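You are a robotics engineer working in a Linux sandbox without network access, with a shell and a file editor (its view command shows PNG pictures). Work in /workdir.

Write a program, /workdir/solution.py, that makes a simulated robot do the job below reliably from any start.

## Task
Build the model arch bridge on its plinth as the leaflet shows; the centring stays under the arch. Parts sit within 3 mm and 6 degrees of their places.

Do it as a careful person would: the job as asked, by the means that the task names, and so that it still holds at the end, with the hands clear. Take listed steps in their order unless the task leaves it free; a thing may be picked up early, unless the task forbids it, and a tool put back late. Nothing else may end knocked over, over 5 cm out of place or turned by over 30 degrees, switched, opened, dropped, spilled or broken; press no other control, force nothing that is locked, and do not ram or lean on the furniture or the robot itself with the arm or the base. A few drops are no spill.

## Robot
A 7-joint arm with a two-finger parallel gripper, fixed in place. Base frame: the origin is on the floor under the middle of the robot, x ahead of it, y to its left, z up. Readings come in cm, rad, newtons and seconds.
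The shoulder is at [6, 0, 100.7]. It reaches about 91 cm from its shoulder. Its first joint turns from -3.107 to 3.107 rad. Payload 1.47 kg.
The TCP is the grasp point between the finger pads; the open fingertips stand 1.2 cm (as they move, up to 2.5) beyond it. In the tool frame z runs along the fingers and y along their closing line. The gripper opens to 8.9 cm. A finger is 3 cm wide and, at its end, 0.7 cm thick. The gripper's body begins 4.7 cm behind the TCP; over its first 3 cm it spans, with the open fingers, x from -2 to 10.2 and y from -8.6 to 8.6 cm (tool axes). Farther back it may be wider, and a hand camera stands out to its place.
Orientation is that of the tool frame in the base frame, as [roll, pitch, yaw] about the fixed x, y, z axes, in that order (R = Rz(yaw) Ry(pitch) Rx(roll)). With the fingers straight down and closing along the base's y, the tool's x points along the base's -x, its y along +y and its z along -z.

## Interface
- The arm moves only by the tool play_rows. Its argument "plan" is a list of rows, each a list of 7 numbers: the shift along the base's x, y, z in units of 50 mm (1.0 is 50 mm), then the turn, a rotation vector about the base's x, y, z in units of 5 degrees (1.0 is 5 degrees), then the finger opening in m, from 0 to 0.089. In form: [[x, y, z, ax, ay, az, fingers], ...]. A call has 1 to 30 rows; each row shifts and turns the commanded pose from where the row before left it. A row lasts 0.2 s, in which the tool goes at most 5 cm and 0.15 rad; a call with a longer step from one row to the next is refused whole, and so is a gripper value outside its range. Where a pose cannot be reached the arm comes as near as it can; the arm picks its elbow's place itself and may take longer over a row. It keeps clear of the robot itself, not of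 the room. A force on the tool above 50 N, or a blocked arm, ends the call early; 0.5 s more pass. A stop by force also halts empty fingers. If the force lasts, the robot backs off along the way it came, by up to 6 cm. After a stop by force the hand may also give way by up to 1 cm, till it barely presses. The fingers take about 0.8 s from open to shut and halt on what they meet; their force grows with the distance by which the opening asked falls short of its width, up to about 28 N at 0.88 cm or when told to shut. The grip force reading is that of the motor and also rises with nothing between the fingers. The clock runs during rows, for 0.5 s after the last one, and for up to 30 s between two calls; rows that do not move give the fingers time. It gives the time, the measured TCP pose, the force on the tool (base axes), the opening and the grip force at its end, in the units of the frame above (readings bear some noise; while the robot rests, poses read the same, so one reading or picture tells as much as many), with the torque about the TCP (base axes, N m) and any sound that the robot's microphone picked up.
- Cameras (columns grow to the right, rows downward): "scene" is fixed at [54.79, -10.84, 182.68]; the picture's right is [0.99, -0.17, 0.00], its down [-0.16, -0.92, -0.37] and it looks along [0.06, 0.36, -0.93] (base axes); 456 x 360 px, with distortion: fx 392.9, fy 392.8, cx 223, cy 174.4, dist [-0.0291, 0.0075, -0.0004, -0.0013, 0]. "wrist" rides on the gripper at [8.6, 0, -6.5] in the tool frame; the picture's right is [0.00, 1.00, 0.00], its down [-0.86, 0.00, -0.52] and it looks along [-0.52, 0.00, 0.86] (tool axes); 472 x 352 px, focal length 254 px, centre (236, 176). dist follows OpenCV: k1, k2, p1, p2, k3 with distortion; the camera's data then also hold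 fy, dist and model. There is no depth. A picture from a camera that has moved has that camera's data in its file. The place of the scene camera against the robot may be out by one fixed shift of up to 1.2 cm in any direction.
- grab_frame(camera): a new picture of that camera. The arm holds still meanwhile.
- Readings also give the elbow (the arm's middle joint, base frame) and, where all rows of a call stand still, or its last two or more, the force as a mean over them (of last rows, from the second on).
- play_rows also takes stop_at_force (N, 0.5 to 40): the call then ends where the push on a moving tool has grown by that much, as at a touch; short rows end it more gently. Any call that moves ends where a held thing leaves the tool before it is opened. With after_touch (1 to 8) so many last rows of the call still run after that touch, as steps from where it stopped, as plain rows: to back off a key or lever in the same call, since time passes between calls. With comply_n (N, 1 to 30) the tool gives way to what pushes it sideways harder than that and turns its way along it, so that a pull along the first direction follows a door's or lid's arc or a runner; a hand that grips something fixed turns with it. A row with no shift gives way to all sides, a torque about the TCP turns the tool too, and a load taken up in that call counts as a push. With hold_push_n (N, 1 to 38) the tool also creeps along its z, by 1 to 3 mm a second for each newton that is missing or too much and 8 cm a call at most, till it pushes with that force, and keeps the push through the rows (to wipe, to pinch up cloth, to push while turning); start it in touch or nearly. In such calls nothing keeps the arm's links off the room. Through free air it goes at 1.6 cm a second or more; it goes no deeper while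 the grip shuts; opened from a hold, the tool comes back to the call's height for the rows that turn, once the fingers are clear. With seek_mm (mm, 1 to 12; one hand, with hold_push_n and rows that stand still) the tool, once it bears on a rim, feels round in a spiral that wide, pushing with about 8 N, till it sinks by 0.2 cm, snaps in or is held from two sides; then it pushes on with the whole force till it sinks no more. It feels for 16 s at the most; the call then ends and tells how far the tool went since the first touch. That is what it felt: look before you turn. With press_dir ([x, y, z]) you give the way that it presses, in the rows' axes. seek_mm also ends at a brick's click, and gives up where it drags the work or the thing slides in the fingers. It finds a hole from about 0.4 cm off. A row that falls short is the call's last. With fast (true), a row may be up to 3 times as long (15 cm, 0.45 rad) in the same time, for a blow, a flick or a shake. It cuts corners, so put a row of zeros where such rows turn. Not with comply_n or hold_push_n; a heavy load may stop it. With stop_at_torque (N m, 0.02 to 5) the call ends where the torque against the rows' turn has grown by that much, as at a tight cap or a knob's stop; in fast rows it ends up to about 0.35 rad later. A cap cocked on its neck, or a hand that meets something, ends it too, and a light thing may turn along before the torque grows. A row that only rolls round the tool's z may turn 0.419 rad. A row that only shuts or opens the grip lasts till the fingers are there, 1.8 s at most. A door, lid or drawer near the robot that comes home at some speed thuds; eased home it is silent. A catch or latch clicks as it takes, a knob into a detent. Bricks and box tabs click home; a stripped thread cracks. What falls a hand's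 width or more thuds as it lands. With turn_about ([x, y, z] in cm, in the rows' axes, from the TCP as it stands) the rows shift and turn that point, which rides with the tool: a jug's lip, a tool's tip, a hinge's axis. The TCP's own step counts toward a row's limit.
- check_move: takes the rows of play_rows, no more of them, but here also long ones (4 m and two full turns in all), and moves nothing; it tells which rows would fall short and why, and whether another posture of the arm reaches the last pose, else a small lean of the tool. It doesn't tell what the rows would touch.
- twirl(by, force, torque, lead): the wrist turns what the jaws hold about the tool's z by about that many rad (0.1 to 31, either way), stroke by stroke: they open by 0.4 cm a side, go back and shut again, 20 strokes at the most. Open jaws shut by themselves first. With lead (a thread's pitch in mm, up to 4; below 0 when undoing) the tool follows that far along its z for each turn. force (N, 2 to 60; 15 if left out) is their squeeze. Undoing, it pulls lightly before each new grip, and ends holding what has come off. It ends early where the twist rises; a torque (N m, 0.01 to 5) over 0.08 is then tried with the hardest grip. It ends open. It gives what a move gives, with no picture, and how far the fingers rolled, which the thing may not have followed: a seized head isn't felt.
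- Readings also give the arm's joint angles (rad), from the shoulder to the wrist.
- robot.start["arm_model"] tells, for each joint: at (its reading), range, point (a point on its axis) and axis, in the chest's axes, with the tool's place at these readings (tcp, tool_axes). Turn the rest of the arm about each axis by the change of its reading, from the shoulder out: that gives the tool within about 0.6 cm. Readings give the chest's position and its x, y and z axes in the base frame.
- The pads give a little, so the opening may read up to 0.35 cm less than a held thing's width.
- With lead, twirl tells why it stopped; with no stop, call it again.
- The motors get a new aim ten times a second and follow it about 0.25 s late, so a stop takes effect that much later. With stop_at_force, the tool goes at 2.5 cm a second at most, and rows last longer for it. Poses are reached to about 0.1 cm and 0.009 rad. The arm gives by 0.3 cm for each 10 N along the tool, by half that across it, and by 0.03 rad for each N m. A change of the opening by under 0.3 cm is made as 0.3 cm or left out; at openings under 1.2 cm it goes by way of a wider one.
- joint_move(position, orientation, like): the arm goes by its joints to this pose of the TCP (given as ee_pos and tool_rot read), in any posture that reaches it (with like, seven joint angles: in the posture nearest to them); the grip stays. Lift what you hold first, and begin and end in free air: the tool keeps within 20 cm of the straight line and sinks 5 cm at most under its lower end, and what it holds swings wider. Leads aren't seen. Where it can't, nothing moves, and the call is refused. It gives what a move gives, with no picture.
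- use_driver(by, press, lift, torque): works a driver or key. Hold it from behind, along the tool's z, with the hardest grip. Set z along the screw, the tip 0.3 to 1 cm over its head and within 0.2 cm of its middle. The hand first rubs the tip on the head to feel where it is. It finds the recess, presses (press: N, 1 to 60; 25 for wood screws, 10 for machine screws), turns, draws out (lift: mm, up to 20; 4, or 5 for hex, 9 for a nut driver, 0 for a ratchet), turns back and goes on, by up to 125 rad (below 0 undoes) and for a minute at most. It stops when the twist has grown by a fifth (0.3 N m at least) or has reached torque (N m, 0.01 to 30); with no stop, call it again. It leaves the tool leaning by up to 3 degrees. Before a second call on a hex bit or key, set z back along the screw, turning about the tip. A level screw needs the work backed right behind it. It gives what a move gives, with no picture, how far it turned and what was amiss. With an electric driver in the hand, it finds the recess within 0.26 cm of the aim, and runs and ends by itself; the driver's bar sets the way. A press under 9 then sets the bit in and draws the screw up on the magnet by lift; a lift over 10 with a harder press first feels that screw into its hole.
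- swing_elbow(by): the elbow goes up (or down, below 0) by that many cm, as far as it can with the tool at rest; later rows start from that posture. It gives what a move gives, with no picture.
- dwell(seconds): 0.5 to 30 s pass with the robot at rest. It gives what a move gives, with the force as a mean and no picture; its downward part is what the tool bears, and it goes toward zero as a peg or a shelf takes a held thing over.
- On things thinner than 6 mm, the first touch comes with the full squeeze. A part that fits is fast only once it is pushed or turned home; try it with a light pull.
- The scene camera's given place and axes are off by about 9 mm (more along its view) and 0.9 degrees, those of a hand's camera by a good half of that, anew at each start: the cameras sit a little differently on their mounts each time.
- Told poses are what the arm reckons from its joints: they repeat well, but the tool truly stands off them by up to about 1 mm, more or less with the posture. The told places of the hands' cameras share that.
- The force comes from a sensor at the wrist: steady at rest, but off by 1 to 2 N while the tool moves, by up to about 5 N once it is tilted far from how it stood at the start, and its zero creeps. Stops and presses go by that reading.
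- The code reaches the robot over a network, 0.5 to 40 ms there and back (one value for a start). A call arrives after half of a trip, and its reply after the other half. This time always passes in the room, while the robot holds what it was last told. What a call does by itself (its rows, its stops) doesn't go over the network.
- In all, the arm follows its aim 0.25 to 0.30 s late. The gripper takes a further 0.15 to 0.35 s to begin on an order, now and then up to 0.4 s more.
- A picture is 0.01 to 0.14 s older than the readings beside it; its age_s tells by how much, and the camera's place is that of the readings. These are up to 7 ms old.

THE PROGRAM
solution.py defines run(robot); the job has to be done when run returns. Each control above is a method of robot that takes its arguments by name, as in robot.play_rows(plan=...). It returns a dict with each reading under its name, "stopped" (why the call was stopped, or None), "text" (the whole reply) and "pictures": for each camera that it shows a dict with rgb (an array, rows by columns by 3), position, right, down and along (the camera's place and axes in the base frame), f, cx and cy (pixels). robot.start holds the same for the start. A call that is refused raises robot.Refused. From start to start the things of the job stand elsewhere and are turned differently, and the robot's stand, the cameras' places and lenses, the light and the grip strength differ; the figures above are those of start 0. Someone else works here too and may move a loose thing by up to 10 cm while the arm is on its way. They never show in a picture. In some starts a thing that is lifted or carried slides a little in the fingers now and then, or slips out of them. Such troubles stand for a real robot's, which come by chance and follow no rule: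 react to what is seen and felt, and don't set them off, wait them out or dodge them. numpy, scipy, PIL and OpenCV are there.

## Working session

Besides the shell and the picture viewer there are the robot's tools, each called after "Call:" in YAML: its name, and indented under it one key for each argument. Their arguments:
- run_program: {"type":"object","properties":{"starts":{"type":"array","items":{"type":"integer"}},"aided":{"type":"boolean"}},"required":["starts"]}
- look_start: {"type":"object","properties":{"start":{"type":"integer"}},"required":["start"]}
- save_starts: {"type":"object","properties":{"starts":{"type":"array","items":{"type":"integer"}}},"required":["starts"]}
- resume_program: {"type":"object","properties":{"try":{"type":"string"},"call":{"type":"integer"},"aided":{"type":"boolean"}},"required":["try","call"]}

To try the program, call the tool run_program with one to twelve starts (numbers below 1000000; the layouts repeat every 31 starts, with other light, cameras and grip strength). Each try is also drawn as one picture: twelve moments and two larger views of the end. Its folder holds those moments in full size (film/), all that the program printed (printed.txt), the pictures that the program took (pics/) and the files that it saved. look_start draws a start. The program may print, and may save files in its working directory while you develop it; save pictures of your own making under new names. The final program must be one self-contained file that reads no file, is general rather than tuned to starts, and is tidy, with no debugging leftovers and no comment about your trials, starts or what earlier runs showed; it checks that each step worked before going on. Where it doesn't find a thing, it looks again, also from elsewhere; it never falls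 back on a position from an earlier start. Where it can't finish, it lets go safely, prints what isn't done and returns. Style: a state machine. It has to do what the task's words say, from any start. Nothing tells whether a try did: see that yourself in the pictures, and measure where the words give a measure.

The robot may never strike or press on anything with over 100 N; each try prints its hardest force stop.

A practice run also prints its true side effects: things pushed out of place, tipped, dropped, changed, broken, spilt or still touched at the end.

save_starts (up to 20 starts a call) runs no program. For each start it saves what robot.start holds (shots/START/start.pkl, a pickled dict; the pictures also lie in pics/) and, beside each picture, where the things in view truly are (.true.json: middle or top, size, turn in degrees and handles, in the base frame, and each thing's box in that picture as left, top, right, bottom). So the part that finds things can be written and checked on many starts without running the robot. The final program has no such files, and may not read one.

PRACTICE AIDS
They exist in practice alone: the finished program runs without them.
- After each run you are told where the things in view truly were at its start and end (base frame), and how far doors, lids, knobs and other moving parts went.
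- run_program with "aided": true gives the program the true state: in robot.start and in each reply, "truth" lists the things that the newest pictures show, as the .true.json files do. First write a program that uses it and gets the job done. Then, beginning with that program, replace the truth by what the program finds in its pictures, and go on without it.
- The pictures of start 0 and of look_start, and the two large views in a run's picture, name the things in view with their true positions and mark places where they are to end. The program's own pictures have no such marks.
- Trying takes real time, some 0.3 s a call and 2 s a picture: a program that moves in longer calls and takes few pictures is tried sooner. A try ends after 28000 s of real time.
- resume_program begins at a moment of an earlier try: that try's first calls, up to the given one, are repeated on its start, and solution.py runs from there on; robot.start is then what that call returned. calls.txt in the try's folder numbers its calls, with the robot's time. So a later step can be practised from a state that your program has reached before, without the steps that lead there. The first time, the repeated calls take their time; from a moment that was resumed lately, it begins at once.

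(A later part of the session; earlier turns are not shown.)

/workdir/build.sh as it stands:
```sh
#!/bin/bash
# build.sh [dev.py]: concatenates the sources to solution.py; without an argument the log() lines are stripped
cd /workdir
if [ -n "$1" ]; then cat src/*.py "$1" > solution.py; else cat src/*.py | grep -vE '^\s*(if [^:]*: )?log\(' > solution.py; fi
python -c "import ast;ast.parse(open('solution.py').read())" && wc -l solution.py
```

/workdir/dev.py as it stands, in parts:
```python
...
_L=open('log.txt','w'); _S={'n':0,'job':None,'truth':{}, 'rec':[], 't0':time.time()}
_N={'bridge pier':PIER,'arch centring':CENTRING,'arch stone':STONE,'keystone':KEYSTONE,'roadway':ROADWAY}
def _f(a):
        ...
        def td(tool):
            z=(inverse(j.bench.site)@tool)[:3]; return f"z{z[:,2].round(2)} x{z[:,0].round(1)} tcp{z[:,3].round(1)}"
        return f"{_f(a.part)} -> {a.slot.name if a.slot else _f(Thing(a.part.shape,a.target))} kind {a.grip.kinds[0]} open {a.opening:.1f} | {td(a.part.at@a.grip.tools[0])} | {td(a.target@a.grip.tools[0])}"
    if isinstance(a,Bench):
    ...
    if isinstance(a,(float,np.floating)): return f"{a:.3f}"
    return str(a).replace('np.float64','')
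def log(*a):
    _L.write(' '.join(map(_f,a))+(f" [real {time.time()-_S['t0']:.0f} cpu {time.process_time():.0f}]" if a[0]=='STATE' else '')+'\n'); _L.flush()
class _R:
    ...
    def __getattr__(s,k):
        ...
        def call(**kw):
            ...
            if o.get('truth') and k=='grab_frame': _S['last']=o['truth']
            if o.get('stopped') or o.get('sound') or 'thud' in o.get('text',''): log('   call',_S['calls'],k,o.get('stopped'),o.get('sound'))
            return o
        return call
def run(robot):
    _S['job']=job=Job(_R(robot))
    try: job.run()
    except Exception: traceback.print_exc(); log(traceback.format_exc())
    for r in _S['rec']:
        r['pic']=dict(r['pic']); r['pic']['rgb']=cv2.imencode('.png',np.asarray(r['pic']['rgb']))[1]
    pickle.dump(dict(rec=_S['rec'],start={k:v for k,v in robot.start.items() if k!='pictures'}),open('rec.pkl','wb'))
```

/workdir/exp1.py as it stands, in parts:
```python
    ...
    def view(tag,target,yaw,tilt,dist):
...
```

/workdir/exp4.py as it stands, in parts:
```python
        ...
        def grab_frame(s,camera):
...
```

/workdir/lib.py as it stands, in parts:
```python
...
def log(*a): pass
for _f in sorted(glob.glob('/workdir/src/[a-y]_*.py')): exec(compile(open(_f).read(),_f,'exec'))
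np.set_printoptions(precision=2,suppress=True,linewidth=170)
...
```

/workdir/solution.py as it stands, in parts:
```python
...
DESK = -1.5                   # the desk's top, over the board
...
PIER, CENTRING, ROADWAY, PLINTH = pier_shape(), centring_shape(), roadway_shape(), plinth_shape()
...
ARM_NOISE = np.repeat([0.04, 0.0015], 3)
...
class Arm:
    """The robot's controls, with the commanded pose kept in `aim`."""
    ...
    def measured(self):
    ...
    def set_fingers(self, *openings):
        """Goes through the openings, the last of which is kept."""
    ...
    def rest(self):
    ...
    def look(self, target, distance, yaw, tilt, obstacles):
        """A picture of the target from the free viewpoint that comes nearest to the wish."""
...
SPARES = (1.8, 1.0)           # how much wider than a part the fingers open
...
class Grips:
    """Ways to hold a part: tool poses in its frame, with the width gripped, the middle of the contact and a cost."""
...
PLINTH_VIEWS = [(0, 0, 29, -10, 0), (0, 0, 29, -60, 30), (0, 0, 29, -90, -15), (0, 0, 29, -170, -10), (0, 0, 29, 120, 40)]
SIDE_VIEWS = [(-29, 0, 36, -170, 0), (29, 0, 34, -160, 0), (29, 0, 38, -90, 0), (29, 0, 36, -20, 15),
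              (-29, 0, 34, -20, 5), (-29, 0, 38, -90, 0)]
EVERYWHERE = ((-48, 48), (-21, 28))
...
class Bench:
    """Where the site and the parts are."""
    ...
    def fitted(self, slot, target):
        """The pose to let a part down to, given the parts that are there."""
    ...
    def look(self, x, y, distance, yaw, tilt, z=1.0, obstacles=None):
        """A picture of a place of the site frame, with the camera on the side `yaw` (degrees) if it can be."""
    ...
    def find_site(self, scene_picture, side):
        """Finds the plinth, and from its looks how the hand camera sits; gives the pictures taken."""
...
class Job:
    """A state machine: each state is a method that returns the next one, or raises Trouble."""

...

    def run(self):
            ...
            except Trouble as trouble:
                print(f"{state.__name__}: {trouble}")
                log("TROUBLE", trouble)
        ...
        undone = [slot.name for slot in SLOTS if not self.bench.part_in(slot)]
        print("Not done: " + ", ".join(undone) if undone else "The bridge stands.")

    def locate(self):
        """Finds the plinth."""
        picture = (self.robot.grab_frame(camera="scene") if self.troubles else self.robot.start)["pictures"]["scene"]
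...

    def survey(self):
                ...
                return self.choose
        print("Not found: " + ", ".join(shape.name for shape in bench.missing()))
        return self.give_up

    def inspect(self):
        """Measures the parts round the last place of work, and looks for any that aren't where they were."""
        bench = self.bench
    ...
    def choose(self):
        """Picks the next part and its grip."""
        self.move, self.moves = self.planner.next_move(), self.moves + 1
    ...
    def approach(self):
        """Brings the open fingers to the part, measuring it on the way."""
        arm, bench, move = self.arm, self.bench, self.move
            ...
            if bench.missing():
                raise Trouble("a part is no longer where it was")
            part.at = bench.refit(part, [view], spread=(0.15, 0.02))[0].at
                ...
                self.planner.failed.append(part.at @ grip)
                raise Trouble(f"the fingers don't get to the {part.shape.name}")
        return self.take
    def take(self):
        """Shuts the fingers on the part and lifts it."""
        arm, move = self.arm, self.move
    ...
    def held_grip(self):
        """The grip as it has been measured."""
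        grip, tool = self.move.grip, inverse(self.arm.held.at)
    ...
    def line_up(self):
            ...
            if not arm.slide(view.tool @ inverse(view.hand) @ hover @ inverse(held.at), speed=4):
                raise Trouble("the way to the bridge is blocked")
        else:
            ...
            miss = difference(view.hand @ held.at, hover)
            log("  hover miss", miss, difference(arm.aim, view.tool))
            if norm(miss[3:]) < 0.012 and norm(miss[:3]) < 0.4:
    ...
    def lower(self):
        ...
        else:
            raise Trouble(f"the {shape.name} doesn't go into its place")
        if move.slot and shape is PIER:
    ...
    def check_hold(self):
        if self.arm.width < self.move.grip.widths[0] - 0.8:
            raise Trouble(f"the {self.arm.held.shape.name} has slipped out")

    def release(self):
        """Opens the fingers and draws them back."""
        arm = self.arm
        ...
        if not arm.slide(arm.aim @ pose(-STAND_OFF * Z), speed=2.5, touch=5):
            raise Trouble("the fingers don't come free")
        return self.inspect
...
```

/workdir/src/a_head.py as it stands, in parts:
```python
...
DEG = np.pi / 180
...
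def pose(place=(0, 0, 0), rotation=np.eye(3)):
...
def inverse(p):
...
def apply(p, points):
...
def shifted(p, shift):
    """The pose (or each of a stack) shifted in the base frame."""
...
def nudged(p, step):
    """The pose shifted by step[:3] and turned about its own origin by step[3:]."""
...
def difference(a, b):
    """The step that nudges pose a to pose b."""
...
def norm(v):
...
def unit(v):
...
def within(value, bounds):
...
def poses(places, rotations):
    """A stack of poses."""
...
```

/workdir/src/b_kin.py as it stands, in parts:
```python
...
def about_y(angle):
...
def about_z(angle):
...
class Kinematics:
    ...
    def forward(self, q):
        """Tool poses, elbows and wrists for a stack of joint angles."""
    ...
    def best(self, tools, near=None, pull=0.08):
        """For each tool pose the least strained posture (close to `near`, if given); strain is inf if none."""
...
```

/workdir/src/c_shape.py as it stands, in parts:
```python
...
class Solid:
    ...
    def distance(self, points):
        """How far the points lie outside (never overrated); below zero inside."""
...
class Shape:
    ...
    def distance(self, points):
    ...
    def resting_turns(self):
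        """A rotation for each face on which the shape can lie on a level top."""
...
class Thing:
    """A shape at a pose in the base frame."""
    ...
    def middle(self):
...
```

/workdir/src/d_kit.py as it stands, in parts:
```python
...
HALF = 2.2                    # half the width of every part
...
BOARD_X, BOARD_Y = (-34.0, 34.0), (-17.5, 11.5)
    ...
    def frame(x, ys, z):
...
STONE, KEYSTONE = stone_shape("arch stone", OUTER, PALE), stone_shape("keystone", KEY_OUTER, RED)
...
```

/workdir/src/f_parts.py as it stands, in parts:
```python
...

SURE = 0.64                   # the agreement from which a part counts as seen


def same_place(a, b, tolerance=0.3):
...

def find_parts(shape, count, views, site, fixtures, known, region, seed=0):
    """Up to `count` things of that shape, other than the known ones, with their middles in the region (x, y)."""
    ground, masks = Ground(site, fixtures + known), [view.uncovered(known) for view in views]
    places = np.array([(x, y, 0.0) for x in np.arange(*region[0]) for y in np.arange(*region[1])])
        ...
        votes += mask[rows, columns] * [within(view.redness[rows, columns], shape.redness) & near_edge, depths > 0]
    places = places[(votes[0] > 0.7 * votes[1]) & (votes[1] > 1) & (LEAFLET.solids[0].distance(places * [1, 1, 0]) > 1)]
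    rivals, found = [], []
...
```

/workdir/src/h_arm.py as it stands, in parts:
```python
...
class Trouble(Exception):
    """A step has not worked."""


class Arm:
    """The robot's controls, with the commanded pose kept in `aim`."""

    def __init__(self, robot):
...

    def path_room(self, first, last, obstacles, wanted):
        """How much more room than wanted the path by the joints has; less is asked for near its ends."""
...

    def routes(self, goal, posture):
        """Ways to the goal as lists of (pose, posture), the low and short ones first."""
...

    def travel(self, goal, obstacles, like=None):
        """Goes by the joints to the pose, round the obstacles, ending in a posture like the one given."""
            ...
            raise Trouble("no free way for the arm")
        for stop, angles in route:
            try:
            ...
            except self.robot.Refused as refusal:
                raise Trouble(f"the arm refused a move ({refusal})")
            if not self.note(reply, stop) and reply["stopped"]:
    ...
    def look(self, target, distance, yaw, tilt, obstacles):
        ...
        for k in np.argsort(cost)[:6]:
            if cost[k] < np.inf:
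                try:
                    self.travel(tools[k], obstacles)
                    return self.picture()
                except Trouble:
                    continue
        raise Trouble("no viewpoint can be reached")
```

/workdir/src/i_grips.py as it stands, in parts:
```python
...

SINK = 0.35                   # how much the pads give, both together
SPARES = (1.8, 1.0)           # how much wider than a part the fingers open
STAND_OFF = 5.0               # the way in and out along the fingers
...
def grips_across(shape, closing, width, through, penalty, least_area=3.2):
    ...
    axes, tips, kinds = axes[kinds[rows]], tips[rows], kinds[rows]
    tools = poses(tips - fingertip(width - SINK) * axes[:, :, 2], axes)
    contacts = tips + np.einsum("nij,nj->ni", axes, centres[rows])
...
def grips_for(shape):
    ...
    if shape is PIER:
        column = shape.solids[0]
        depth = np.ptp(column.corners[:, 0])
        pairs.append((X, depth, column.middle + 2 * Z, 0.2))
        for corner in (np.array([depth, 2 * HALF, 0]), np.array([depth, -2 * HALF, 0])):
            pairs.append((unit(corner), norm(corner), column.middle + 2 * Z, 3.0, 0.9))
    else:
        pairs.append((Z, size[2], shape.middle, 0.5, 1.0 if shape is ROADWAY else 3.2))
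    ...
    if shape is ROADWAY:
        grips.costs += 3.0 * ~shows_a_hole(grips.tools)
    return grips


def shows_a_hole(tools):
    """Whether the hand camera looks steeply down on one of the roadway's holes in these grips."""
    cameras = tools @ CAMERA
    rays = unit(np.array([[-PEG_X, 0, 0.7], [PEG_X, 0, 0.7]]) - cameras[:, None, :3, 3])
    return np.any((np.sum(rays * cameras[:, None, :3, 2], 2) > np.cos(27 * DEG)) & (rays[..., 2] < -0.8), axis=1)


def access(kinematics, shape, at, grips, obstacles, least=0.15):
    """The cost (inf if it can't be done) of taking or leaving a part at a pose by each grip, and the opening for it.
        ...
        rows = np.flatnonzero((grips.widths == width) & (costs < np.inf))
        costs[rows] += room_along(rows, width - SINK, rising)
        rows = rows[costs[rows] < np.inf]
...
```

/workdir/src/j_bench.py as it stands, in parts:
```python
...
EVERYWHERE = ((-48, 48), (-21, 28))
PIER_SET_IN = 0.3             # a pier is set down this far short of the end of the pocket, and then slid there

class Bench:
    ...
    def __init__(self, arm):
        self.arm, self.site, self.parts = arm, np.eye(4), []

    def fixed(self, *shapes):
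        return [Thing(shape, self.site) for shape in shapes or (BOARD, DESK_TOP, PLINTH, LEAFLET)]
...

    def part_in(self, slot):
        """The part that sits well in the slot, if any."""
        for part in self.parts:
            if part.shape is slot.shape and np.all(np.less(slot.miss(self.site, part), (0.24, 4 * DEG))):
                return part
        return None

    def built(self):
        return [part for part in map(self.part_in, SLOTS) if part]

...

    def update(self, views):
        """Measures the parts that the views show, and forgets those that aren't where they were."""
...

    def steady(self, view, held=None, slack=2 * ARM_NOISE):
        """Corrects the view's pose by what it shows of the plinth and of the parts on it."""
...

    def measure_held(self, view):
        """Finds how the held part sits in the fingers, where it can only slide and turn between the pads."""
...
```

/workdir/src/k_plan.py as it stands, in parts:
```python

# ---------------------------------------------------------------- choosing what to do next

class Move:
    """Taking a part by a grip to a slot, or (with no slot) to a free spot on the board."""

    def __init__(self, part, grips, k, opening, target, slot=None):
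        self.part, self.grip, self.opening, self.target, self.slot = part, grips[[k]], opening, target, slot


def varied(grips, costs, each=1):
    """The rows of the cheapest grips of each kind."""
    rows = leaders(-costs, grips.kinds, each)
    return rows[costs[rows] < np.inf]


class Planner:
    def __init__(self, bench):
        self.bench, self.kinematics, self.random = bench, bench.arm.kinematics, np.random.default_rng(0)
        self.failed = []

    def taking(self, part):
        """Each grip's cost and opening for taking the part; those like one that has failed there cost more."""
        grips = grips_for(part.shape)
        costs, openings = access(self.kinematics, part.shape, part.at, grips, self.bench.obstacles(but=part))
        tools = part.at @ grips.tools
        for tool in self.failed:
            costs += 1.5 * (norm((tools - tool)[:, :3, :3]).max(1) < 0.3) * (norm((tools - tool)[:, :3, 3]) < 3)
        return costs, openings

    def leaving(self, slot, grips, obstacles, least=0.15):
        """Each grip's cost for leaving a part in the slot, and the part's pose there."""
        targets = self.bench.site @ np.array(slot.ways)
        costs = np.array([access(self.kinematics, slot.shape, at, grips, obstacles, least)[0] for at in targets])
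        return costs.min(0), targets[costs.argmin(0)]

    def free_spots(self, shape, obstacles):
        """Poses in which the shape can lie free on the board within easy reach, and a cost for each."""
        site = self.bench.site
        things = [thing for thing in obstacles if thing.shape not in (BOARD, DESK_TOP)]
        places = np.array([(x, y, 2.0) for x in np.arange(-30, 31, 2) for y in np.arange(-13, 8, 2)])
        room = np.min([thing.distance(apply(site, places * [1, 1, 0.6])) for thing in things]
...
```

```bash
cd /workdir; cp -r src src_v1; python - <<'EOF'
import re
def sub(path, old, new):
    s=open(path).read()
    assert s.count(old)==1,(path,old[:50],s.count(old))
    open(path,'w').write(s.replace(old,new))
def between(path,a,b,new):
    s=open(path).read(); i=s.index(a); j=s.index(b,i) if b else len(s)
    open(path,'w').write(s[:i]+new+s[j:])
p='src/h_arm.py'
between(p,'    def path_room(','    def routes(','''    def path_is_free(self, first, last, obstacles, wanted):
        """Whether the path by the joints keeps that far from all things, or near its ends as far as they do."""
        part = np.linspace(0, 1, int(np.abs(last - first).max() / 0.025) + 4)
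        postures = first + part[:, None] * (last - first)
        tools = self.kinematics.forward(postures)[0]
        places = tools[:, :3, 3]
        line = unit(places[-1] - places[0])
        nearest = places[0] + np.clip((places - places[0]) @ line, 0, norm(places[-1] - places[0]))[:, None] * line
        if norm(places - nearest).max() > 16 or places[:, 2].min() < places[[0, -1], 2].min() - 3.5:
            return False
        gone = np.r_[0, np.cumsum(norm(np.diff(places, axis=0)) + 10 * norm(np.diff(tools[:, :3, 0], axis=0)))]
        growth = 0.15 * np.maximum(np.array([gone, gone[-1] - gone]) - 3, 0) - 0.1
        solids = hand_solids(self.width, self.held)
        for thing in obstacles:
            room = np.minimum(clearance(tools, solids, [thing]), arm_clearance(self.kinematics, postures, [thing]))
            if np.any(room < np.minimum(np.min(room[[0, -1], None] + growth, axis=0), wanted)):
                return False
        return True

''')
between(p,'    def travel(','        for stop, angles in route:','''    def withdraw(self, obstacles, height):
        """Rises straight by the freest way till the hand and what it holds are above that height."""
        solids = hand_solids(self.width, self.held)
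        rise = height - min(apply(self.aim, solid.corners)[:, 2].min() for solid, _ in solids)
        if rise < 0.3:
            return
        inwards, back = unit((self.kinematics.shoulder - self.aim[:3, 3]) * [1, 1, 0]), -self.aim[:3, 2]
        ways = np.array([Z + a * back + b * inwards for b in (0, 0.3, 0.8) for a in (0, 1, 4)])
        shifts = rise * ways / ways[:, 2:]
        ends = poses(self.aim[:3, 3] + shifts, np.tile(self.aim[:3, :3], (len(shifts), 1, 1)))
        room = np.array([np.sum(clearance([shifted(self.aim, part * shift) for part in np.linspace(0.1, 1, 10)],
                                          solids, obstacles, 0.5)) for shift in shifts])
        cost = self.kinematics.best(ends)[1] / 20 + norm(shifts) / (20 * rise) - room
        if cost.min() == np.inf or not self.slide(ends[np.argmin(cost)], speed=2.5, touch=8):
            raise Trouble("the hand can't be drawn clear")

    def travel(self, goal, obstacles, like=None):
        """Goes by the joints to the pose, round the obstacles, ending in a posture like the one given."""
        near, pull = (self.joints, 0.08) if like is None else (like, 3.0)
        postures, strain = self.kinematics.best(goal, near, pull)
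        if strain[0] == np.inf:
            raise Trouble("a pose is out of reach")
        for wanted, route in ((wanted, route) for wanted in (1.5, 0.5) for route in self.routes(goal, postures[0])):
            stops = [self.joints] + [angles for _, angles in route]
            if all(self.path_is_free(a, b, obstacles, wanted) for a, b in zip(stops, stops[1:])):
                break
        else:
            raise Trouble("no free way for the arm")
        if wanted < 1: log("  narrow route")
''')
sub(p,'''            if cost[k] < np.inf:
                try:
                    self.travel(tools[k], obstacles)
                    return self.picture()
                except Trouble:
                    continue
        raise Trouble("no viewpoint can be reached")

''','''            if cost[k] < np.inf:
                try:
                    self.travel(tools[k], obstacles)
                    return self.picture()
                except Trouble:
                    if self.reading.get("stopped"):
                        raise
        raise Trouble("no viewpoint can be reached")
''')
EOF
python - <<'EOF'
import pickle
r=pickle.load(open('/workdir/runs/010_start21/rec.pkl','rb')); print({k:(v if k not in('arm_model','truth','text') else '') for k,v in r['start'].items()})
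EOF
```

```text
{'stopped': None, 'text': '', 'time_s': 0.0, 'ee_pos': [10.75, 42.82, 108.18], 'tool_rot': [3.141, 0.0, -3.142], 'ft_force': [-0.1, 0.2, 0.1], 'moment': [-0.03, -0.01, 0.0], 'grip_width': 8.87, 'grip_force': 0.0, 'joint angles': [1.445, -0.162, 0.014, 1.887, 0.002, 1.417, -1.682], 'elbow': [5.99, 0.5, 130.52], 'chest position': [0.01, -0.01, 100.69], 'chest axes': [[1.0, 0.0, 0.0], [0.0, 1.0, 0.0], [0.0, 0.0, 1.0]], 'truth': '', 'arm_model': ''}
```

```bash
cd /workdir; cat > ed.py <<'EOF'
def sub(path, old, new):
    path='/workdir/src/'+path+'.py'; s=open(path).read()
    assert s.count(old)==1,(path,old[:60],s.count(old))
    open(path,'w').write(s.replace(old,new))
def between(path,a,b,new):
    path='/workdir/src/'+path+'.py'; s=open(path).read(); assert s.count(a)==1,(a,s.count(a)); i=s.index(a); j=s.index(b,i+1) if b else len(s)
    open(path,'w').write(s[:i]+new+s[j:])
EOF
python - <<'EOF'
from ed import *
p='h_arm'
sub(p,'''    """A step has not worked."""
''','''    """A step has not worked."""


class NoWay(Trouble):
    """The arm can't get somewhere."""
''')
sub(p,'raise Trouble("a pose is out of reach")','raise NoWay("a pose is out of reach")')
sub(p,'raise Trouble("no free way for the arm")','raise NoWay("no free way for the arm")')
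sub(p,'raise Trouble(f"the arm refused','raise NoWay(f"the arm refused')
sub(p,'''                except Trouble:
                    if self.reading.get("stopped"):
                        raise
        raise Trouble(''','''                except NoWay:
                    continue
        raise NoWay(''')

p='i_grips'
sub(p,'SINK = 0.35                   # how much the pads give, both together\n','')
sub(p,'fingertip(width - SINK)','fingertip(width)')
sub(p,'room_along(rows, width - SINK, rising)','room_along(rows, width, rising)')
sub(p,'''        column = shape.solids[0]
        depth = np.ptp(column.corners[:, 0])
        pairs.append((X, depth, column.middle + 2 * Z, 0.2))
        for corner in (np.array([depth, 2 * HALF, 0]), np.array([depth, -2 * HALF, 0])):
            pairs.append((unit(corner), norm(corner), column.middle + 2 * Z, 3.0, 0.9))
''','''        column = shape.solids[0]
        pairs.append((X, np.ptp(column.corners[:, 0]), column.middle + 2 * Z, 0.2))
''')
sub(p,'''        grips.costs += 3.0 * ~shows_a_hole(grips.tools)
    return grips

''','''        grips.costs += 3.0 * ~shows_a_hole(grips.tools)
    elif shape in (STONE, KEYSTONE):
        grips.costs += 0.6 * ~shows_two_faces(shape.solids[0], grips.tools)
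    return grips


def shows_two_faces(solid, tools):
    """Whether the hand camera sees two faces of the solid in these grips, and so can tell how it is turned."""
    eyes = (tools @ CAMERA)[:, :3, 3]
    return np.sum(eyes @ solid.normals.T + solid.offsets > 0.12 * norm(eyes - solid.middle)[:, None], axis=1) > 1

''')

p='f_parts'
between(p,'def find_parts(','    ground, masks','''def find_parts(shape, count, views, site, fixtures, known, region, hints=(), seed=0):
    """Up to `count` things of that shape, other than the known ones, in the region (x, y) or at the hinted poses."""
''')
between(p,'    places = places[(votes[0]',None,'''    off_leaflet = LEAFLET.solids[0].distance(places * [1, 1, 0]) > 1
    places = places[(votes[0] > 0.7 * votes[1]) & (votes[1] > 1) & off_leaflet]
    guesses = guess_poses(shape, views, masks, site, ground, places, np.random.default_rng(seed)) if len(places) else []
    rivals, found = [], []
    for guess, least in [(hint, LIKELY) for hint in hints] + [(guess, SURE) for guess in guesses]:
        thing = Thing(shape, guess)
        showing = [view for view in views if view.shows(apply(guess, shape.core), known).mean() > 0.4]
        if len(showing) > 1 and not any(same_place(thing, rival, 0.15) for _, rival in rivals):
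            fit([thing], showing, known, reaches=(3, 2, 1.5), spread=(0.5, 0.2))
            score = agreement(thing, showing, known)[0]
            if score > least:
                rivals.append((score, thing))
    log("rivals", shape.name, len(places), [round(r[0], 2) for r in sorted(rivals, key=lambda r: -r[0])][:8])
    for _, thing in sorted(rivals, key=lambda rival: -rival[0]):
        if len(found) < count and all(overlap(thing, other) < 0.4 for other in fixtures + known + found):
            found.append(thing)
    return found
''')
sub(p,'''SURE = 0.64                   # the agreement from which a part counts as seen
''','''SURE = 0.64                   # the agreement from which a part counts as seen
LIKELY = 0.55                 # the same, at a place where it is expected
''')

p='j_bench'
sub(p,'''        self.arm, self.site, self.parts = arm, np.eye(4), []
''','''        self.arm, self.site, self.parts = arm, np.eye(4), []
        self.lost, self.newest = [], None
''')
between(p,'    def part_in(','    def built(','''    def part_in(self, slot):
        """The part that sits well in the slot, if any; more is asked of the one that has just been set."""
        for part in self.parts:
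            limits = (0.22, 4 * DEG) if part is self.newest else (0.29, 5.5 * DEG)
            if part.shape is slot.shape and np.all(np.less(slot.miss(self.site, part), limits)):
                return part
        return None

''')
between(p,'    def update(','    def steady(','''    def forget(self, part):
        self.parts.remove(part)
        self.lost.append(part)

    def update(self, views, least=LIKELY):
        """Measures the parts that the views show, and forgets those that aren't where they were."""
        for part in list(self.parts):
            seen, score = self.refit(part, views)
            if score is not None: log("  refit", part.shape.name, score, difference(part.at, seen.at))
            if score is not None and score < least:
                self.forget(part)
            elif score is not None and len(self.showing(part, views)) > 1:
                part.at = seen.at

    def find_missing(self, views, region, seed):
        """Searches the views for the missing parts; each find has to hold its own in a second, closer search."""
        def search(count, region, hints, seed):
            return find_parts(shape, count, views, self.site, self.fixed(), self.parts, region, hints, seed)

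        for shape, count in self.missing().items():
            hints = [part.at for part in self.lost if part.shape is shape]
            hints += [self.site @ slot.ways[0] for slot in SLOTS if slot.shape is shape]
            for part in search(count, region, hints, seed):
                x, y, _ = apply(inverse(self.site), part.middle)
                self.parts += search(1, ((x - 2, x + 2.1), (y - 2, y + 2.1)), [part.at], seed + 1)
                log("found", self.parts[-1])
        if not self.missing():
            self.lost = []

''')
between(p,'    def measure_held(',None,'''    def measure_held(self, view, turning=None):
        """Finds how the held part sits in the fingers.

        It has most likely stayed put; else it has slid and turned between the pads, or been `turning` as they shut.
        """
        held, hand, others = self.arm.held, view.hand, self.parts + self.fixed(PLINTH)

        def tried(at, spread):
            part = Thing(held.shape, hand @ at)
            fit([part], [view], others, reaches=(8, 5, 3, 2, 1.5), spread=spread, axes=hand[:3, :3])
            return agreement(part, [view], others)[0], inverse(hand) @ part.at

        stayed = tried(held.at, (0.1, 0.1, 0.1, 0.01, 0.02, 0.01))
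        rivals = [(stayed[0] + 0.05, stayed[1])]
        if turning is not None:
            rivals += [tried(nudged(held.at, part * difference(held.at, turning)), (0.4, 0.1))
                       for part in np.linspace(0, 1, 7)]
        elif stayed[0] < 0.88:
            centre = apply(held.at, held.shape.middle) * [0, 0, 1]
            for x, z, angle in SLIDES:
                slid = pose(centre + (x, 0, z), about_y(angle)) @ pose(-centre) @ held.at
                rivals.append(tried(slid, (0.4, 0.1, 0.4, 0.01, 0.08, 0.01)))
        score, at = max(rivals, key=lambda rival: rival[0])
        log("  held", [round(r[0], 2) for r in rivals], difference(held.at, at))
        if score < 0.45:
            raise Trouble(f"the {held.shape.name} isn't seen in the fingers")
        held.at = at
''')
sub(p,'''PIER_SET_IN =''','''SLIDES = [(0, 0, 0), (0, 0.6, 0), (0, 1.2, 0), (0.6, 0, 0), (-0.6, 0, 0), (0.5, 0.5, 0), (-0.5, 0.5, 0),
          (0, 0.3, 0.15), (0, 0.3, -0.15), (0, 0.3, 0.3), (0, 0.3, -0.3)]
PIER_SET_IN =''')

open('/workdir/src/k_plan.py','w').write('''

# ---------------------------------------------------------------- choosing what to do next

class Taking:
    """For each grip on a part: the cost of taking it so, the opening, and the tool's pose in the part's frame.

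    Where the arm can't bring the fingers square to the part they come `askew`, and turn it as they shut.
    """

    def __init__(self, kinematics, part, obstacles):
        self.part, self.grips = part, grips_for(part.shape)
        self.costs, self.openings = access(kinematics, part.shape, part.at, self.grips, obstacles)
        self.tools, self.askew = self.grips.tools.copy(), self.costs.min() == np.inf
        for angle in np.array([10, -10, 20, -20, 30, -30, 40, -40]) * DEG if self.askew else ():
            pivots, swivel = apply(part.at, self.grips.contacts), about_z(angle)
            at = poses(pivots + (part.at[:3, 3] - pivots) @ swivel.T, [swivel @ part.at[:3, :3]] * len(pivots))
            costs = access(kinematics, part.shape, at, self.grips, obstacles)[0] + 6 * abs(angle)
            tools = at @ self.grips.tools
            rows = np.flatnonzero((costs < self.costs) & (np.abs(tools[:, 2, 1]) < 0.3))
            for back in (0, 2, STAND_OFF):
                rows = rows[clearance(tools[rows] @ pose(-back * Z), hand_solids(OPEN), obstacles + [part]) > 0.3]
            self.costs[rows], self.openings[rows], self.tools[rows] = costs[rows], OPEN, inverse(part.at) @ tools[rows]


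class Move:
    """Taking a part by one of its grips to a slot, or (with no slot) to a free spot on the board."""

    def __init__(self, taking, k, target, slot=None):
        self.part, self.askew, self.target, self.slot = taking.part, taking.askew, target, slot
        self.grip, self.tool, self.opening = taking.grips[[k]], taking.tools[k], taking.openings[k]


def varied(grips, costs, each):
    """The rows of the cheapest grips of each kind."""
    rows = leaders(-costs, grips.kinds, each)
    return rows[costs[rows] < np.inf]


class Planner:
    """Chooses the parts, their grips and where they go."""

    def __init__(self, bench):
        self.bench, self.kinematics, self.failed = bench, bench.arm.kinematics, []

    def taking(self, part):
        """The ways to take the part; those like one that has failed there cost more."""
        taking = Taking(self.kinematics, part, self.bench.obstacles(but=part))
        for tool in self.failed:
            apart = part.at @ taking.tools - tool
            taking.costs += 1.5 * (norm(apart[:, :3, :3]).max(1) < 0.3) * (norm(apart[:, :3, 3]) < 3)
        return taking

    def leaving(self, slot, obstacles=None):
        """Each grip's cost for leaving a part in the slot (by default, when its turn has come), and the part's pose."""
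        site = self.bench.site
        obstacles = obstacles or self.bench.fixed() + [Thing(s.shape, site @ s.ways[0]) for s in SLOTS
                                                       if s.step < slot.step]
        targets = site @ np.array(slot.ways)
        costs = np.array([access(self.kinematics, slot.shape, at, grips_for(slot.shape), obstacles)[0]
                          for at in targets])
        return costs.min(0), targets[costs.argmin(0)]

    def free_spots(self, shape, obstacles):
        """Poses in which the shape can lie free on the board within easy reach, and a cost for each."""
        site = self.bench.site
        things = [thing for thing in obstacles if thing.shape not in (BOARD, DESK_TOP)]
        places = np.array([(x, y, 1.2) for x in np.arange(-30, 31, 2) for y in np.arange(-13, 8, 2)])
        rims = [BOARD_X[1] - np.abs(places[:, 0]), places[:, 1] - BOARD_Y[0], BOARD_Y[1] - places[:, 1]]
        room = np.min([thing.distance(apply(site, places)) for thing in things] + rims, axis=0)
        reach = norm(apply(site, places) - self.kinematics.shoulder)
        worth = np.minimum(room, shape.radius + 3) - 0.12 * np.abs(reach - 55)
        chosen = leaders(worth, np.round(places[:, :2] / 9) @ [100, 1], 1)[:5]
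        turns = (about_z(np.arange(12) * 30 * DEG)[:, None] @ shape.resting_turns()).reshape(-1, 3, 3)
        turns, middles = np.tile(turns, (len(chosen), 1, 1)), np.repeat(places[chosen], len(turns), 0)
        origins = middles - turns @ shape.middle
        origins[:, 2] = -np.min(turns[:, 2] @ shape.corners.T, axis=1)
        spots = site @ poses(origins, turns)
        corners = shape.corners @ turns.transpose(0, 2, 1) + origins[:, None]
        on_board = np.all(within(corners[..., 0], BOARD_X) & within(corners[..., 1], BOARD_Y), axis=1)
        room = clearance(spots, [(solid, 0.0) for solid in shape.solids], things)
        keep = on_board & (room > 1.0)
        return spots[keep], 0.3 * (3 - room[keep]) + 0.5 * (turns[keep, 2, 2] < 0.9)

    def at_spots(self, shape, spots, grips, obstacles):
        """The cost of each grip (columns) at each spot (rows)."""
        count = len(grips.costs)
        at, rows = np.repeat(spots, count, 0), np.tile(np.arange(count), len(spots))
        return access(self.kinematics, shape, at, grips[rows], obstacles)[0].reshape(len(spots), count)

    def best_spot(self, part, grips, costs):
        """The free spot from which the part can best go on to its slot, and which of the grips takes it there."""
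        shape, obstacles = part.shape, self.bench.obstacles(but=part)
        spots, totals = self.free_spots(shape, obstacles)
        if not len(spots) or not len(costs):
            return None, None
        down = self.at_spots(shape, spots, grips, obstacles) + costs
        totals = totals + down.min(1) + 20 * np.array([same_place(part, Thing(shape, at), 3) for at in spots])
        rows = np.flatnonzero(totals < np.inf)
        if not len(rows):
            return None, None
        slot = min((slot for slot in SLOTS if slot.shape is shape), key=lambda s: self.bench.part_in(s) is not None)
        leaving = self.leaving(slot)[0]
        nexts = varied(grips_for(shape), leaving, 3)[:60]
        up = self.at_spots(shape, spots[rows], grips_for(shape)[nexts], obstacles) + leaving[nexts]
        totals[rows] += np.minimum(up.min(1, initial=np.inf), 15 + 5 * np.abs(spots[rows, 2, 1]))
        best = np.argmin(totals)
        log("best spot", totals[best], down[best].min())
        return spots[best], np.argmin(down[best])

    def to_a_spot(self, taking):
        rows = varied(taking.grips, taking.costs, 2)[:120]
        spot, k = self.best_spot(taking.part, taking.grips[rows], taking.costs[rows])
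        return None if spot is None else Move(taking, rows[k], spot)

    def aside(self, parts):
        """A move that takes the first of the parts that can be taken out of the way."""
        for part in parts:
            move = self.to_a_spot(self.taking(part))
            if move:
                return move
        raise Trouble("no part can be reached")

    def next_move(self):
        """The next move, or None when the bridge stands."""
        bench = self.bench
        empty = [slot for slot in SLOTS if not bench.part_in(slot)]
        if not empty:
            return None
        step, shape = empty[0].step, empty[0].shape
        early = [bench.part_in(slot) for slot in SLOTS if slot.step > step and slot not in empty]
        loose = [part for part in bench.parts if part not in bench.built()]
        plinth = bench.fixed(PLINTH)[0]
        astray = [part for part in loose if plinth.distance(part.middle * [1, 1, 0] + bench.site[2, 3] * Z) < 0.5]
        in_the_way = sorted(early + astray, key=lambda part: -part.middle[2])
        if early or any(part.shape is not shape for part in astray):
            return self.aside(in_the_way)
        slots = [slot for slot in empty if slot.shape is shape]
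        parts = in_the_way[:1] or [part for part in loose if part.shape is shape]
        takings, leavings = [self.taking(part) for part in parts], [self.leaving(slot)[0] for slot in slots]
        table = np.array([[min(np.min(taking.costs + leaving), 8 + taking.costs.min(), 30) for leaving in leavings]
                          for taking in takings]) + [0 if slot.step == step else 100 for slot in slots]
        log("table", [slot.name for slot in slots], table.tolist())
        for i, j in sorted(zip(*linear_sum_assignment(table)), key=lambda pair: table[pair]):
            if slots[j].step == step:
                taking, (costs, targets) = takings[i], self.leaving(slots[j], bench.obstacles(but=parts[i]))
                k = np.argmin(taking.costs + costs)
                if not taking.askew and taking.costs[k] + costs[k] < 12 + taking.costs.min():
                    return Move(taking, k, targets[k], slots[j])
                move = self.to_a_spot(taking) if costs.min() < np.inf else None
                if move:
                    return move
        places = [part.middle for part in parts] + [apply(bench.site @ slots[0].ways[0], shape.middle)]
        others = [part for part in loose if part not in parts]
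        return self.aside(sorted(others, key=lambda part: part.distance(np.array(places)).min())[:3])
''')
EOF
```

```text
(no output)
```

```bash
cd /workdir; cat > src/m_job.py <<'EOF'


# ---------------------------------------------------------------- the job

MOST_TROUBLES, MOST_MOVES = 20, 45
SQUEEZE = 1.3                 # the fingers are told to shut this much further than a part is wide
CLEAR = 13.5                  # a height over the board that no part reaches
SEATED = 0.25                 # a part that bears this close over its place has gone in


class Job:
    """A state machine: each state is a method that returns the next one, or raises Trouble."""

    def __init__(self, robot):
        self.robot, self.arm = robot, Arm(robot)
        self.bench = Bench(self.arm)
        self.planner = Planner(self.bench)
        self.troubles = self.moves = self.doubts = 0
        self.plinth_views = []
        self.move = None          # the move under way
        self.focus = None         # the last place of work
        self.seat = None          # the tool's pose with the held part in its place

    def run(self):
        state = self.locate
        while state:
            try:
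                log("STATE", state.__name__, self.arm.reading["time_s"])
                state = state()
            except Trouble as trouble:
                print(f"{state.__name__}: {trouble}")
                log("TROUBLE", trouble)
                self.troubles += 1
                if state == self.give_up:
                    state = None
                elif self.troubles > MOST_TROUBLES:
                    state = self.give_up
                elif state != self.locate:
                    state = self.recover
        undone = [slot.name for slot in SLOTS if not self.bench.part_in(slot)]
        print("Not done: " + ", ".join(undone) if undone else "The bridge stands.")

    def locate(self):
        """Finds the plinth."""
        picture = (self.robot.grab_frame(camera="scene") if self.troubles else self.robot.start)["pictures"]["scene"]
        self.plinth_views = self.bench.find_site(picture, -90 + (0, 40, -40)[self.troubles % 3])
        return self.survey

    def survey(self):
        """Looks over the whole board, and from other sides again till all parts are found."""
        bench, self.focus = self.bench, None
        for attempt, turn_by in enumerate((0, 35, -35, 70)):
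            wishes = SIDE_VIEWS + ([] if self.plinth_views else PLINTH_VIEWS)
            views, self.plinth_views = self.plinth_views, []
            views += [bench.look(x, y + turn_by / 10, distance, yaw + turn_by, tilt)
                      for x, y, distance, yaw, tilt in wishes]
            bench.update(views)
            for seed in range(3):
                bench.find_missing(views, EVERYWHERE, 10 * attempt + 2 * seed)
            if not bench.missing():
                return self.choose
        print("Not found: " + ", ".join(shape.name for shape in bench.missing()))
        return self.give_up

    def inspect(self):
        """Measures the parts round the last place of work, and looks for any that aren't where they were."""
        bench = self.bench
        x, y, z = apply(inverse(bench.site), self.focus)
        views = [bench.look(x, y, 24, yaw, tilt, z) for yaw, tilt in ((-60, -15), (-20, 15))]
        for view in views:
            bench.steady(view, slack=ARM_NOISE)
        bench.update(views)
        if bench.missing():
            views += [bench.look(x, y, 34, yaw, tilt) for yaw, tilt in ((-60, 25), (-100, 0), (-160, 0))]
            bench.update(views)
            for seed in range(2):
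                bench.find_missing(views, ((x - 18, x + 18), (max(y - 18, -21), min(y + 18, 28))), 2 * seed)
        log("misses", self.bench)
        return self.survey if bench.missing() else self.choose

    def choose(self):
        """Picks the next part and its grip."""
        self.move, self.moves = self.planner.next_move(), self.moves + 1
        if self.move is None:
            return self.check
        log("MOVE", self.move)
        self.focus = self.move.part.middle
        return self.approach if self.moves < MOST_MOVES else self.give_up

    def approach(self):
        """Brings the open fingers to the part, measuring it on the way."""
        arm, bench, move = self.arm, self.bench, self.move
        part, obstacles = move.part, bench.obstacles()
        arm.set_fingers(move.opening)
        backs = np.arange(STAND_OFF, 11.1, 1.5)
        tools = part.at @ move.tool @ np.array([pose(-back * Z) for back in backs])
        free = (clearance(tools, hand_solids(move.opening), obstacles) > 0.3) & (arm.kinematics.best(tools)[1] < np.inf)
        self.planner.failed.append(part.at @ move.tool)
        arm.travel(tools[max(np.argmin(np.r_[free, False]) - 1, 0)], obstacles,
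                   arm.kinematics.best(part.at @ move.tool, arm.joints)[0][0])
        for back in (STAND_OFF - 1, 0):
            view = arm.picture()
            seen, score = bench.refit(part, [view], spread=(0.15, 0.02))
            bench.update([view], least=0.45 - 0.2 * self.doubts)
            if part in bench.parts and score is not None and score < 0.7 - 0.15 * self.doubts:
                bench.forget(part)
            if bench.missing():
                self.doubts += 1
                raise Trouble("a part is no longer where it was")
            part.at = seen.at
            log("  part", part, score)
            if not arm.slide(part.at @ move.tool @ pose(-back * Z), speed=2.5 if back else 1.5, touch=4):
                raise Trouble(f"the fingers don't get to the {part.shape.name}")
        return self.take

    def take(self):
        """Shuts the fingers on the part and lifts it."""
        arm, bench, move = self.arm, self.bench, self.move
        shape, width = move.part.shape, move.grip.widths[0]
        arm.set_fingers(width - SQUEEZE)
        log("  width", arm.width, arm.reading["grip_force"], arm.force)
        if not -0.65 < arm.width - width < (2.6 if move.askew else 0.3):
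            raise Trouble(f"the fingers haven't closed properly on the {shape.name}")
        self.planner.failed.pop()
        self.doubts = 0
        bench.forget(move.part)
        arm.held = Thing(shape, inverse(move.tool))
        if not arm.slide(shifted(arm.aim, 3 * Z), speed=3):
            raise Trouble(f"the {shape.name} doesn't come up")
        bench.measure_held(arm.picture(), turning=inverse(move.grip.tools[0]) if move.askew else None)
        return self.line_up if move.slot else self.put_aside

    def held_grip(self):
        """The grip as it has been measured."""
        grip, tool = self.move.grip, inverse(self.arm.held.at)
        contact = apply(tool @ inverse(grip.tools[0]), grip.contacts)
        return Grips(tool[None], np.array([self.arm.width]), contact, grip.kinds, grip.costs)

    def can_leave(self, target):
        """Whether the part, held as it is now, can be left at that pose; notes how far to open there."""
        costs, openings = access(self.arm.kinematics, self.arm.held.shape, target, self.held_grip(),
                                 self.bench.obstacles(), least=0.04)
        log("  access", costs, openings)
        if costs[0] < np.inf:
            self.move.opening = openings[0]
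        return costs[0] < np.inf

    def line_up(self):
        """Carries the part to just over its slot, and sets it true there by what the hand camera shows."""
        arm, bench, slot = self.arm, self.bench, self.move.slot
        held, obstacles, target = arm.held, bench.obstacles(), bench.fitted(slot, self.move.target)
        if not self.can_leave(target):
            return self.put_aside
        hover, slack = shifted(target, slot.hover * Z), np.zeros(6)
        posture = arm.kinematics.best(target @ inverse(held.at), arm.joints)[0][0]
        beside = shifted(hover @ inverse(held.at), -4.5 * bench.site[:3, 1])
        if clearance(beside, hand_solids(arm.width, held), obstacles)[0] > 1:
            arm.travel(beside, obstacles, posture)
            view = self.view_of_held(slack, 2 * ARM_NOISE)
            slack = view.slack
            if not arm.slide(view.tool @ inverse(view.hand) @ hover @ inverse(held.at), speed=4, touch=6):
                raise Trouble("the way to the bridge is blocked")
        else:
            arm.travel(hover @ inverse(held.at), obstacles, posture)
        self.focus = apply(target, held.shape.middle)
        foot = held.shape.middle * [1, 1, 0]
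        for _ in range(4):
            view = self.view_of_held(slack, ARM_NOISE / 2)
            miss = difference(view.hand @ held.at, hover)
            log("  hover miss", miss, difference(arm.aim, view.tool))
            if norm(miss[3:]) < 0.012 and norm(miss[:3]) < 0.4:
                arm.slide(shifted(arm.aim, apply(hover, foot) - apply(view.hand @ held.at, foot)), speed=2)
                break
            arm.slide(view.tool @ inverse(view.hand) @ hover @ inverse(held.at), speed=3)
        self.seat = shifted(arm.aim, -slot.hover * Z)
        self.move.target = slot.nearest(bench.site, target)
        return self.lower if self.can_leave(target) else self.put_aside

    def view_of_held(self, slack, spread):
        """A picture, placed by the plinth in it, in which the held part has been measured."""
        view = self.arm.picture()
        self.check_hold()
        view.slack = slack
        self.bench.steady(view, self.arm.held, spread)
        self.bench.measure_held(view)
        return view

    def check_hold(self):
        if self.arm.width < self.arm.opening + SQUEEZE / 3:
            raise Trouble(f"the {self.arm.held.shape.name} has slipped out")

    def lower(self):
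        """Lets the part down till it bears; where it catches on something, tries again a little to the side."""
        arm, shape = self.arm, self.arm.held.shape
        for attempt in range(7):
            arm.rest()
            unloaded = arm.force, arm.moment
            if arm.aim[2, 3] - self.seat[2, 3] < 1.5 or arm.slide(shifted(self.seat, 1.1 * Z), speed=1.2, touch=3):
                arm.slide(shifted(self.seat, -0.5 * Z), speed=0.5, touch=3)
            self.check_hold()
            gap = arm.measured[2, 3] - self.seat[2, 3]
            log("  gap", gap, (arm.force - unloaded[0]) @ self.bench.site[:3, :3], arm.moment - unloaded[1])
            if gap < SEATED:
                break
            shift = self.way_off(unloaded, gap)
            before = arm.held.at
            arm.slide(shifted(arm.aim, 0.6 * Z), speed=2)
            self.bench.measure_held(arm.picture())
            if not same_place(Thing(shape, before), arm.held, 0.25):
                arm.slide(shifted(arm.aim, (self.seat[2, 3] + self.move.slot.hover - arm.aim[2, 3]) * Z), speed=3)
                raise Trouble(f"the {shape.name} has slid in the fingers")
            arm.held.at, self.seat = before, shifted(self.seat, shift)
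            arm.slide(shifted(self.seat, (gap + 0.4) * Z), speed=2)
        else:
            raise Trouble(f"the {shape.name} doesn't go into its place")
        if shape is PIER:
            arm.slide(shifted(arm.aim, (PIER_SET_IN + 0.13) * self.move.target[:3, 0]), speed=0.6)
            arm.rest()
            log("  pushed", (arm.force - unloaded[0]) @ self.bench.site[:3, :3])
        return self.release

    def way_off(self, unloaded, gap):
        """Presses the caught part on lightly, and gives a small shift away from what it bears on."""
        arm, axes = self.arm, self.bench.site[:3, :3]
        arm.slide(shifted(arm.aim, -0.2 * Z), speed=1)
        arm.rest()
        force, moment = arm.force - unloaded[0], arm.moment - unloaded[1]
        foot = apply(arm.aim @ arm.held.at, arm.held.shape.middle * [1, 1, 0])
        arm_of_force = arm.aim[:3, 3] + 100 * np.cross(force, moment) / (force @ force + 0.1) - foot
        contact = (arm_of_force - force * arm_of_force[2] / max(force[2], 1)) @ axes
        log("  caught", force @ axes, contact)
        if arm.held.shape in (PIER, CENTRING):
            axis = 0 if gap > 1.2 else 1
            return -0.08 * np.sign(contact[axis]) * axes[:, axis]
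        return 0.1 * unit(force * [1, 1, 0])

    def put_aside(self):
        """Sets the held part down at a free spot on the board."""
        arm, bench, move = self.arm, self.bench, self.move
        if move.slot or not self.can_leave(move.target):
            part = Thing(arm.held.shape, arm.aim @ arm.held.at)
            spot = self.planner.best_spot(part, self.held_grip(), np.zeros(1))[0]
            move.slot, move.target = None, move.part.at if spot is None else spot
            if not self.can_leave(move.target):
                raise Trouble(f"there is no room to set the {part.shape.name} down")
        self.seat = move.target @ inverse(arm.held.at)
        arm.travel(shifted(self.seat, 3 * Z), bench.obstacles(), arm.kinematics.best(self.seat, arm.joints)[0][0])
        self.focus = apply(move.target, arm.held.shape.middle)
        arm.slide(shifted(self.seat, -1.2 * Z), speed=1, touch=3)
        self.check_hold()
        log("  gap", arm.measured[2, 3] - self.seat[2, 3])
        return self.release

    def release(self):
        """Opens the fingers and draws them back."""
        arm, bench, move = self.arm, self.bench, self.move
        bench.newest = Thing(arm.held.shape, move.target)
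        bench.parts.append(bench.newest)
        arm.set_fingers(move.opening)
        arm.held = None
        if not arm.slide(arm.aim @ pose(-STAND_OFF * Z), speed=2.5, touch=5):
            raise Trouble("the fingers don't come free")
        return self.inspect

    def recover(self):
        """Gets the hand clear, finds out whether it still holds the part, and has things looked over."""
        arm, bench = self.arm, self.bench
        arm.rest()
        gripping = arm.width > arm.opening + SQUEEZE / 3
        if arm.held and not gripping:
            self.focus = np.r_[apply(arm.aim @ arm.held.at, arm.held.shape.middle)[:2], bench.site[2, 3] + 3]
            arm.held = None
        elif gripping and not arm.held:
            arm.set_fingers(self.move.opening)
        arm.withdraw(bench.fixed() + bench.parts, bench.site[2, 3] + CLEAR)
        if arm.held:
            return self.put_aside
        return self.survey if self.focus is None or len(self.planner.failed) % 3 == 2 else self.inspect

    def check(self):
        """Looks the finished bridge over, with the hand well clear of it."""
        bench = self.bench
        views = [bench.look(0, 0, 30, yaw, -15, 6) for yaw in (-45, -90, -135)]
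        for view in views:
            bench.steady(view, slack=ARM_NOISE)
        bench.newest = None
        bench.update(views)
        log("misses", self.bench)
        if bench.missing():
            return self.survey
        return None if len(bench.built()) == len(SLOTS) else self.choose

    def give_up(self):
        """Sets down what is still held, straight under the hand, and draws the hand clear."""
        arm, bench = self.arm, self.bench
        if arm.held:
            arm.slide(shifted(arm.aim, (bench.site[2, 3] + DESK - arm.aim[2, 3]) * Z), speed=2.5, touch=3)
            arm.set_fingers(arm.width + SPARES[1])
            arm.held = None
        if self.move:
            arm.withdraw(bench.fixed() + bench.parts, bench.site[2, 3] + CLEAR + 3)
        return None


def run(robot):
    Job(robot).run()
EOF
python - <<'EOF'
s=open('/workdir/dev.py').read()
s=s.replace("{td(a.part.at@a.grip.tools[0])} |","{'ASKEW ' if a.askew else ''}{td(a.part.at@a.tool)} |")
s=s.replace("""    return str(a).replace('np.float64','')""","""    if isinstance(a,list): return str(np.array(a).round(2).tolist()) if a and not isinstance(a[0],str) else str(a)
    return str(a).replace('np.float64','')[:150]""")
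s=s.replace("""o.get('stopped'),o.get('sound'))""","""(o.get('stopped') or '')[:60],o.get('sound'),[l for l in o.get('text','').split('\\n') if 'thud' in l])""")
s=s.replace("""if o.get('stopped') or o.get('sound')""","""if (o.get('stopped') and 'as much as was asked' not in o['stopped']) or o.get('sound')""")
s=s.replace("""    for r in _S['rec']:
""","""    try: _judge(robot,job)
    except Exception: log(traceback.format_exc())
    for r in _S['rec']:
""")
s=s.replace("def run(robot):",'''def _judge(robot,job):
    if not robot.start.get('truth'): return
    T={}
    for r in _S['rec'][-3:]:
        for t in r['truth'] or []: T[(t['name'],tuple(t.get('centre',())))]=t
    T=list(T.values()); pl=[t for t in T if t['name']=='bridge plinth'][0]
    yaw=pl['yaw']*DEG; yaw+=np.pi*(np.cos(yaw-np.arctan2(job.bench.site[1,0],job.bench.site[0,0]))<0)
    site=pose(np.r_[pl['centre'][:2],81.5],about_z(yaw)); out=[]; worst=0
    for s in SLOTS:
        w=apply(s.ways[0],s.shape.middle)
        c=[((apply(inverse(site),t['centre'])-w)*10,t) for t in T if _N.get(t['name']) is s.shape]
        e,t=min(c,key=lambda e:norm(e[0])) if c else (np.full(3,99.),None)
        worst=max(worst,norm(e)); out.append(f"{s.name}{e.round(1)}"+(f"y{t['yaw']:.0f}t{t['tilt']}" if t else ''))
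    log('JUDGE',f'worst {worst:.1f}'); _L.write(' '.join(out)+'\\n'); _L.flush()
def run(robot):''')
s=s.replace("""    _L.write(' '.join(map(_f,a))""","""    if a[0].startswith('  not arr') and 'as much as' in str(a[1]): return
    _L.write(' '.join(map(_f,a))""")
s=s.replace("""' if a[0]=='STATE'""","""' if a[0]=='STATE'""").replace("""cpu {time.process_time():.0f}]\"""","""cpu {time.process_time():.0f} call {_S.get('calls')}]\"""")
s=s.replace("log(traceback.format_exc())","_L.write(traceback.format_exc()); _L.flush()")
open('/workdir/dev.py','w').write(s)
EOF
./build.sh dev.py; python -m pyflakes solution.py 2>/dev/null | head; cat dev.py | tail -45
```

```text
1886 solution.py
        o=[]
        for s in SLOTS:
            c=[p for p in a.parts if p.shape is s.shape and s.miss(a.site,p)[0]<1.5]
            if c: o.append(f"{s.name}{((c[0].middle-apply(s.nearest(a.site,c[0].at),s.shape.middle))@a.site[:3,:3]*10).round(1)}{s.miss(a.site,c[0])[1]/DEG:.1f}")
        return ' '.join(o)
    if isinstance(a,(float,np.floating)): return f"{a:.3f}"
    if isinstance(a,list): return str(np.array(a).round(2).tolist()) if a and not isinstance(a[0],str) else str(a)
    return str(a).replace('np.float64','')[:150]
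def log(*a):
    if a[0].startswith('  not arr') and 'as much as' in str(a[1]): return
    _L.write(' '.join(map(_f,a))+(f" [real {time.time()-_S['t0']:.0f} cpu {time.process_time():.0f} call {_S.get('calls')}]" if a[0]=='STATE' else '')+'\n'); _L.flush()
class _R:
    def __init__(s,r): s.r=r; _S['calls']=0
    def __getattr__(s,k):
        v=getattr(s.r,k)
        if k in('start','Refused'): return v
        def call(**kw):
            o=v(**kw); _S['calls']+=1
            if o.get('truth') and k=='grab_frame': _S['last']=o['truth']
            if (o.get('stopped') and 'as much as was asked' not in o['stopped']) or o.get('sound') or 'thud' in o.get('text',''): log('   call',_S['calls'],k,(o.get('stopped') or '')[:60],o.get('sound'),[l for l in o.get('text','').split('\n') if 'thud' in l])
            return o
        return call
def _judge(robot,job):
    if not robot.start.get('truth'): return
    T={}
    for r in _S['rec'][-3:]:
        for t in r['truth'] or []: T[(t['name'],tuple(t.get('centre',())))]=t
    T=list(T.values()); pl=[t for t in T if t['name']=='bridge plinth'][0]
    yaw=pl['yaw']*DEG; yaw+=np.pi*(np.cos(yaw-np.arctan2(job.bench.site[1,0],job.bench.site[0,0]))<0)
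    site=pose(np.r_[pl['centre'][:2],81.5],about_z(yaw)); out=[]; worst=0
    for s in SLOTS:
        w=apply(s.ways[0],s.shape.middle)
        c=[((apply(inverse(site),t['centre'])-w)*10,t) for t in T if _N.get(t['name']) is s.shape]
        e,t=min(c,key=lambda e:norm(e[0])) if c else (np.full(3,99.),None)
        worst=max(worst,norm(e)); out.append(f"{s.name}{e.round(1)}"+(f"y{t['yaw']:.0f}t{t['tilt']}" if t else ''))
    log('JUDGE',f'worst {worst:.1f}'); _L.write(' '.join(out)+'\n'); _L.flush()
def run(robot):
    _S['job']=job=Job(_R(robot))
    try: job.run()
    except Exception: traceback.print_exc(); _L.write(traceback.format_exc()); _L.flush()
    try: _judge(robot,job)
    except Exception: _L.write(traceback.format_exc()); _L.flush()
    for r in _S['rec']:
        r['pic']=dict(r['pic']); r['pic']['rgb']=cv2.imencode('.png',np.asarray(r['pic']['rgb']))[1]
    pickle.dump(dict(rec=_S['rec'],start={k:v for k,v in robot.start.items() if k!='pictures'}),open('rec.pkl','wb'))
```

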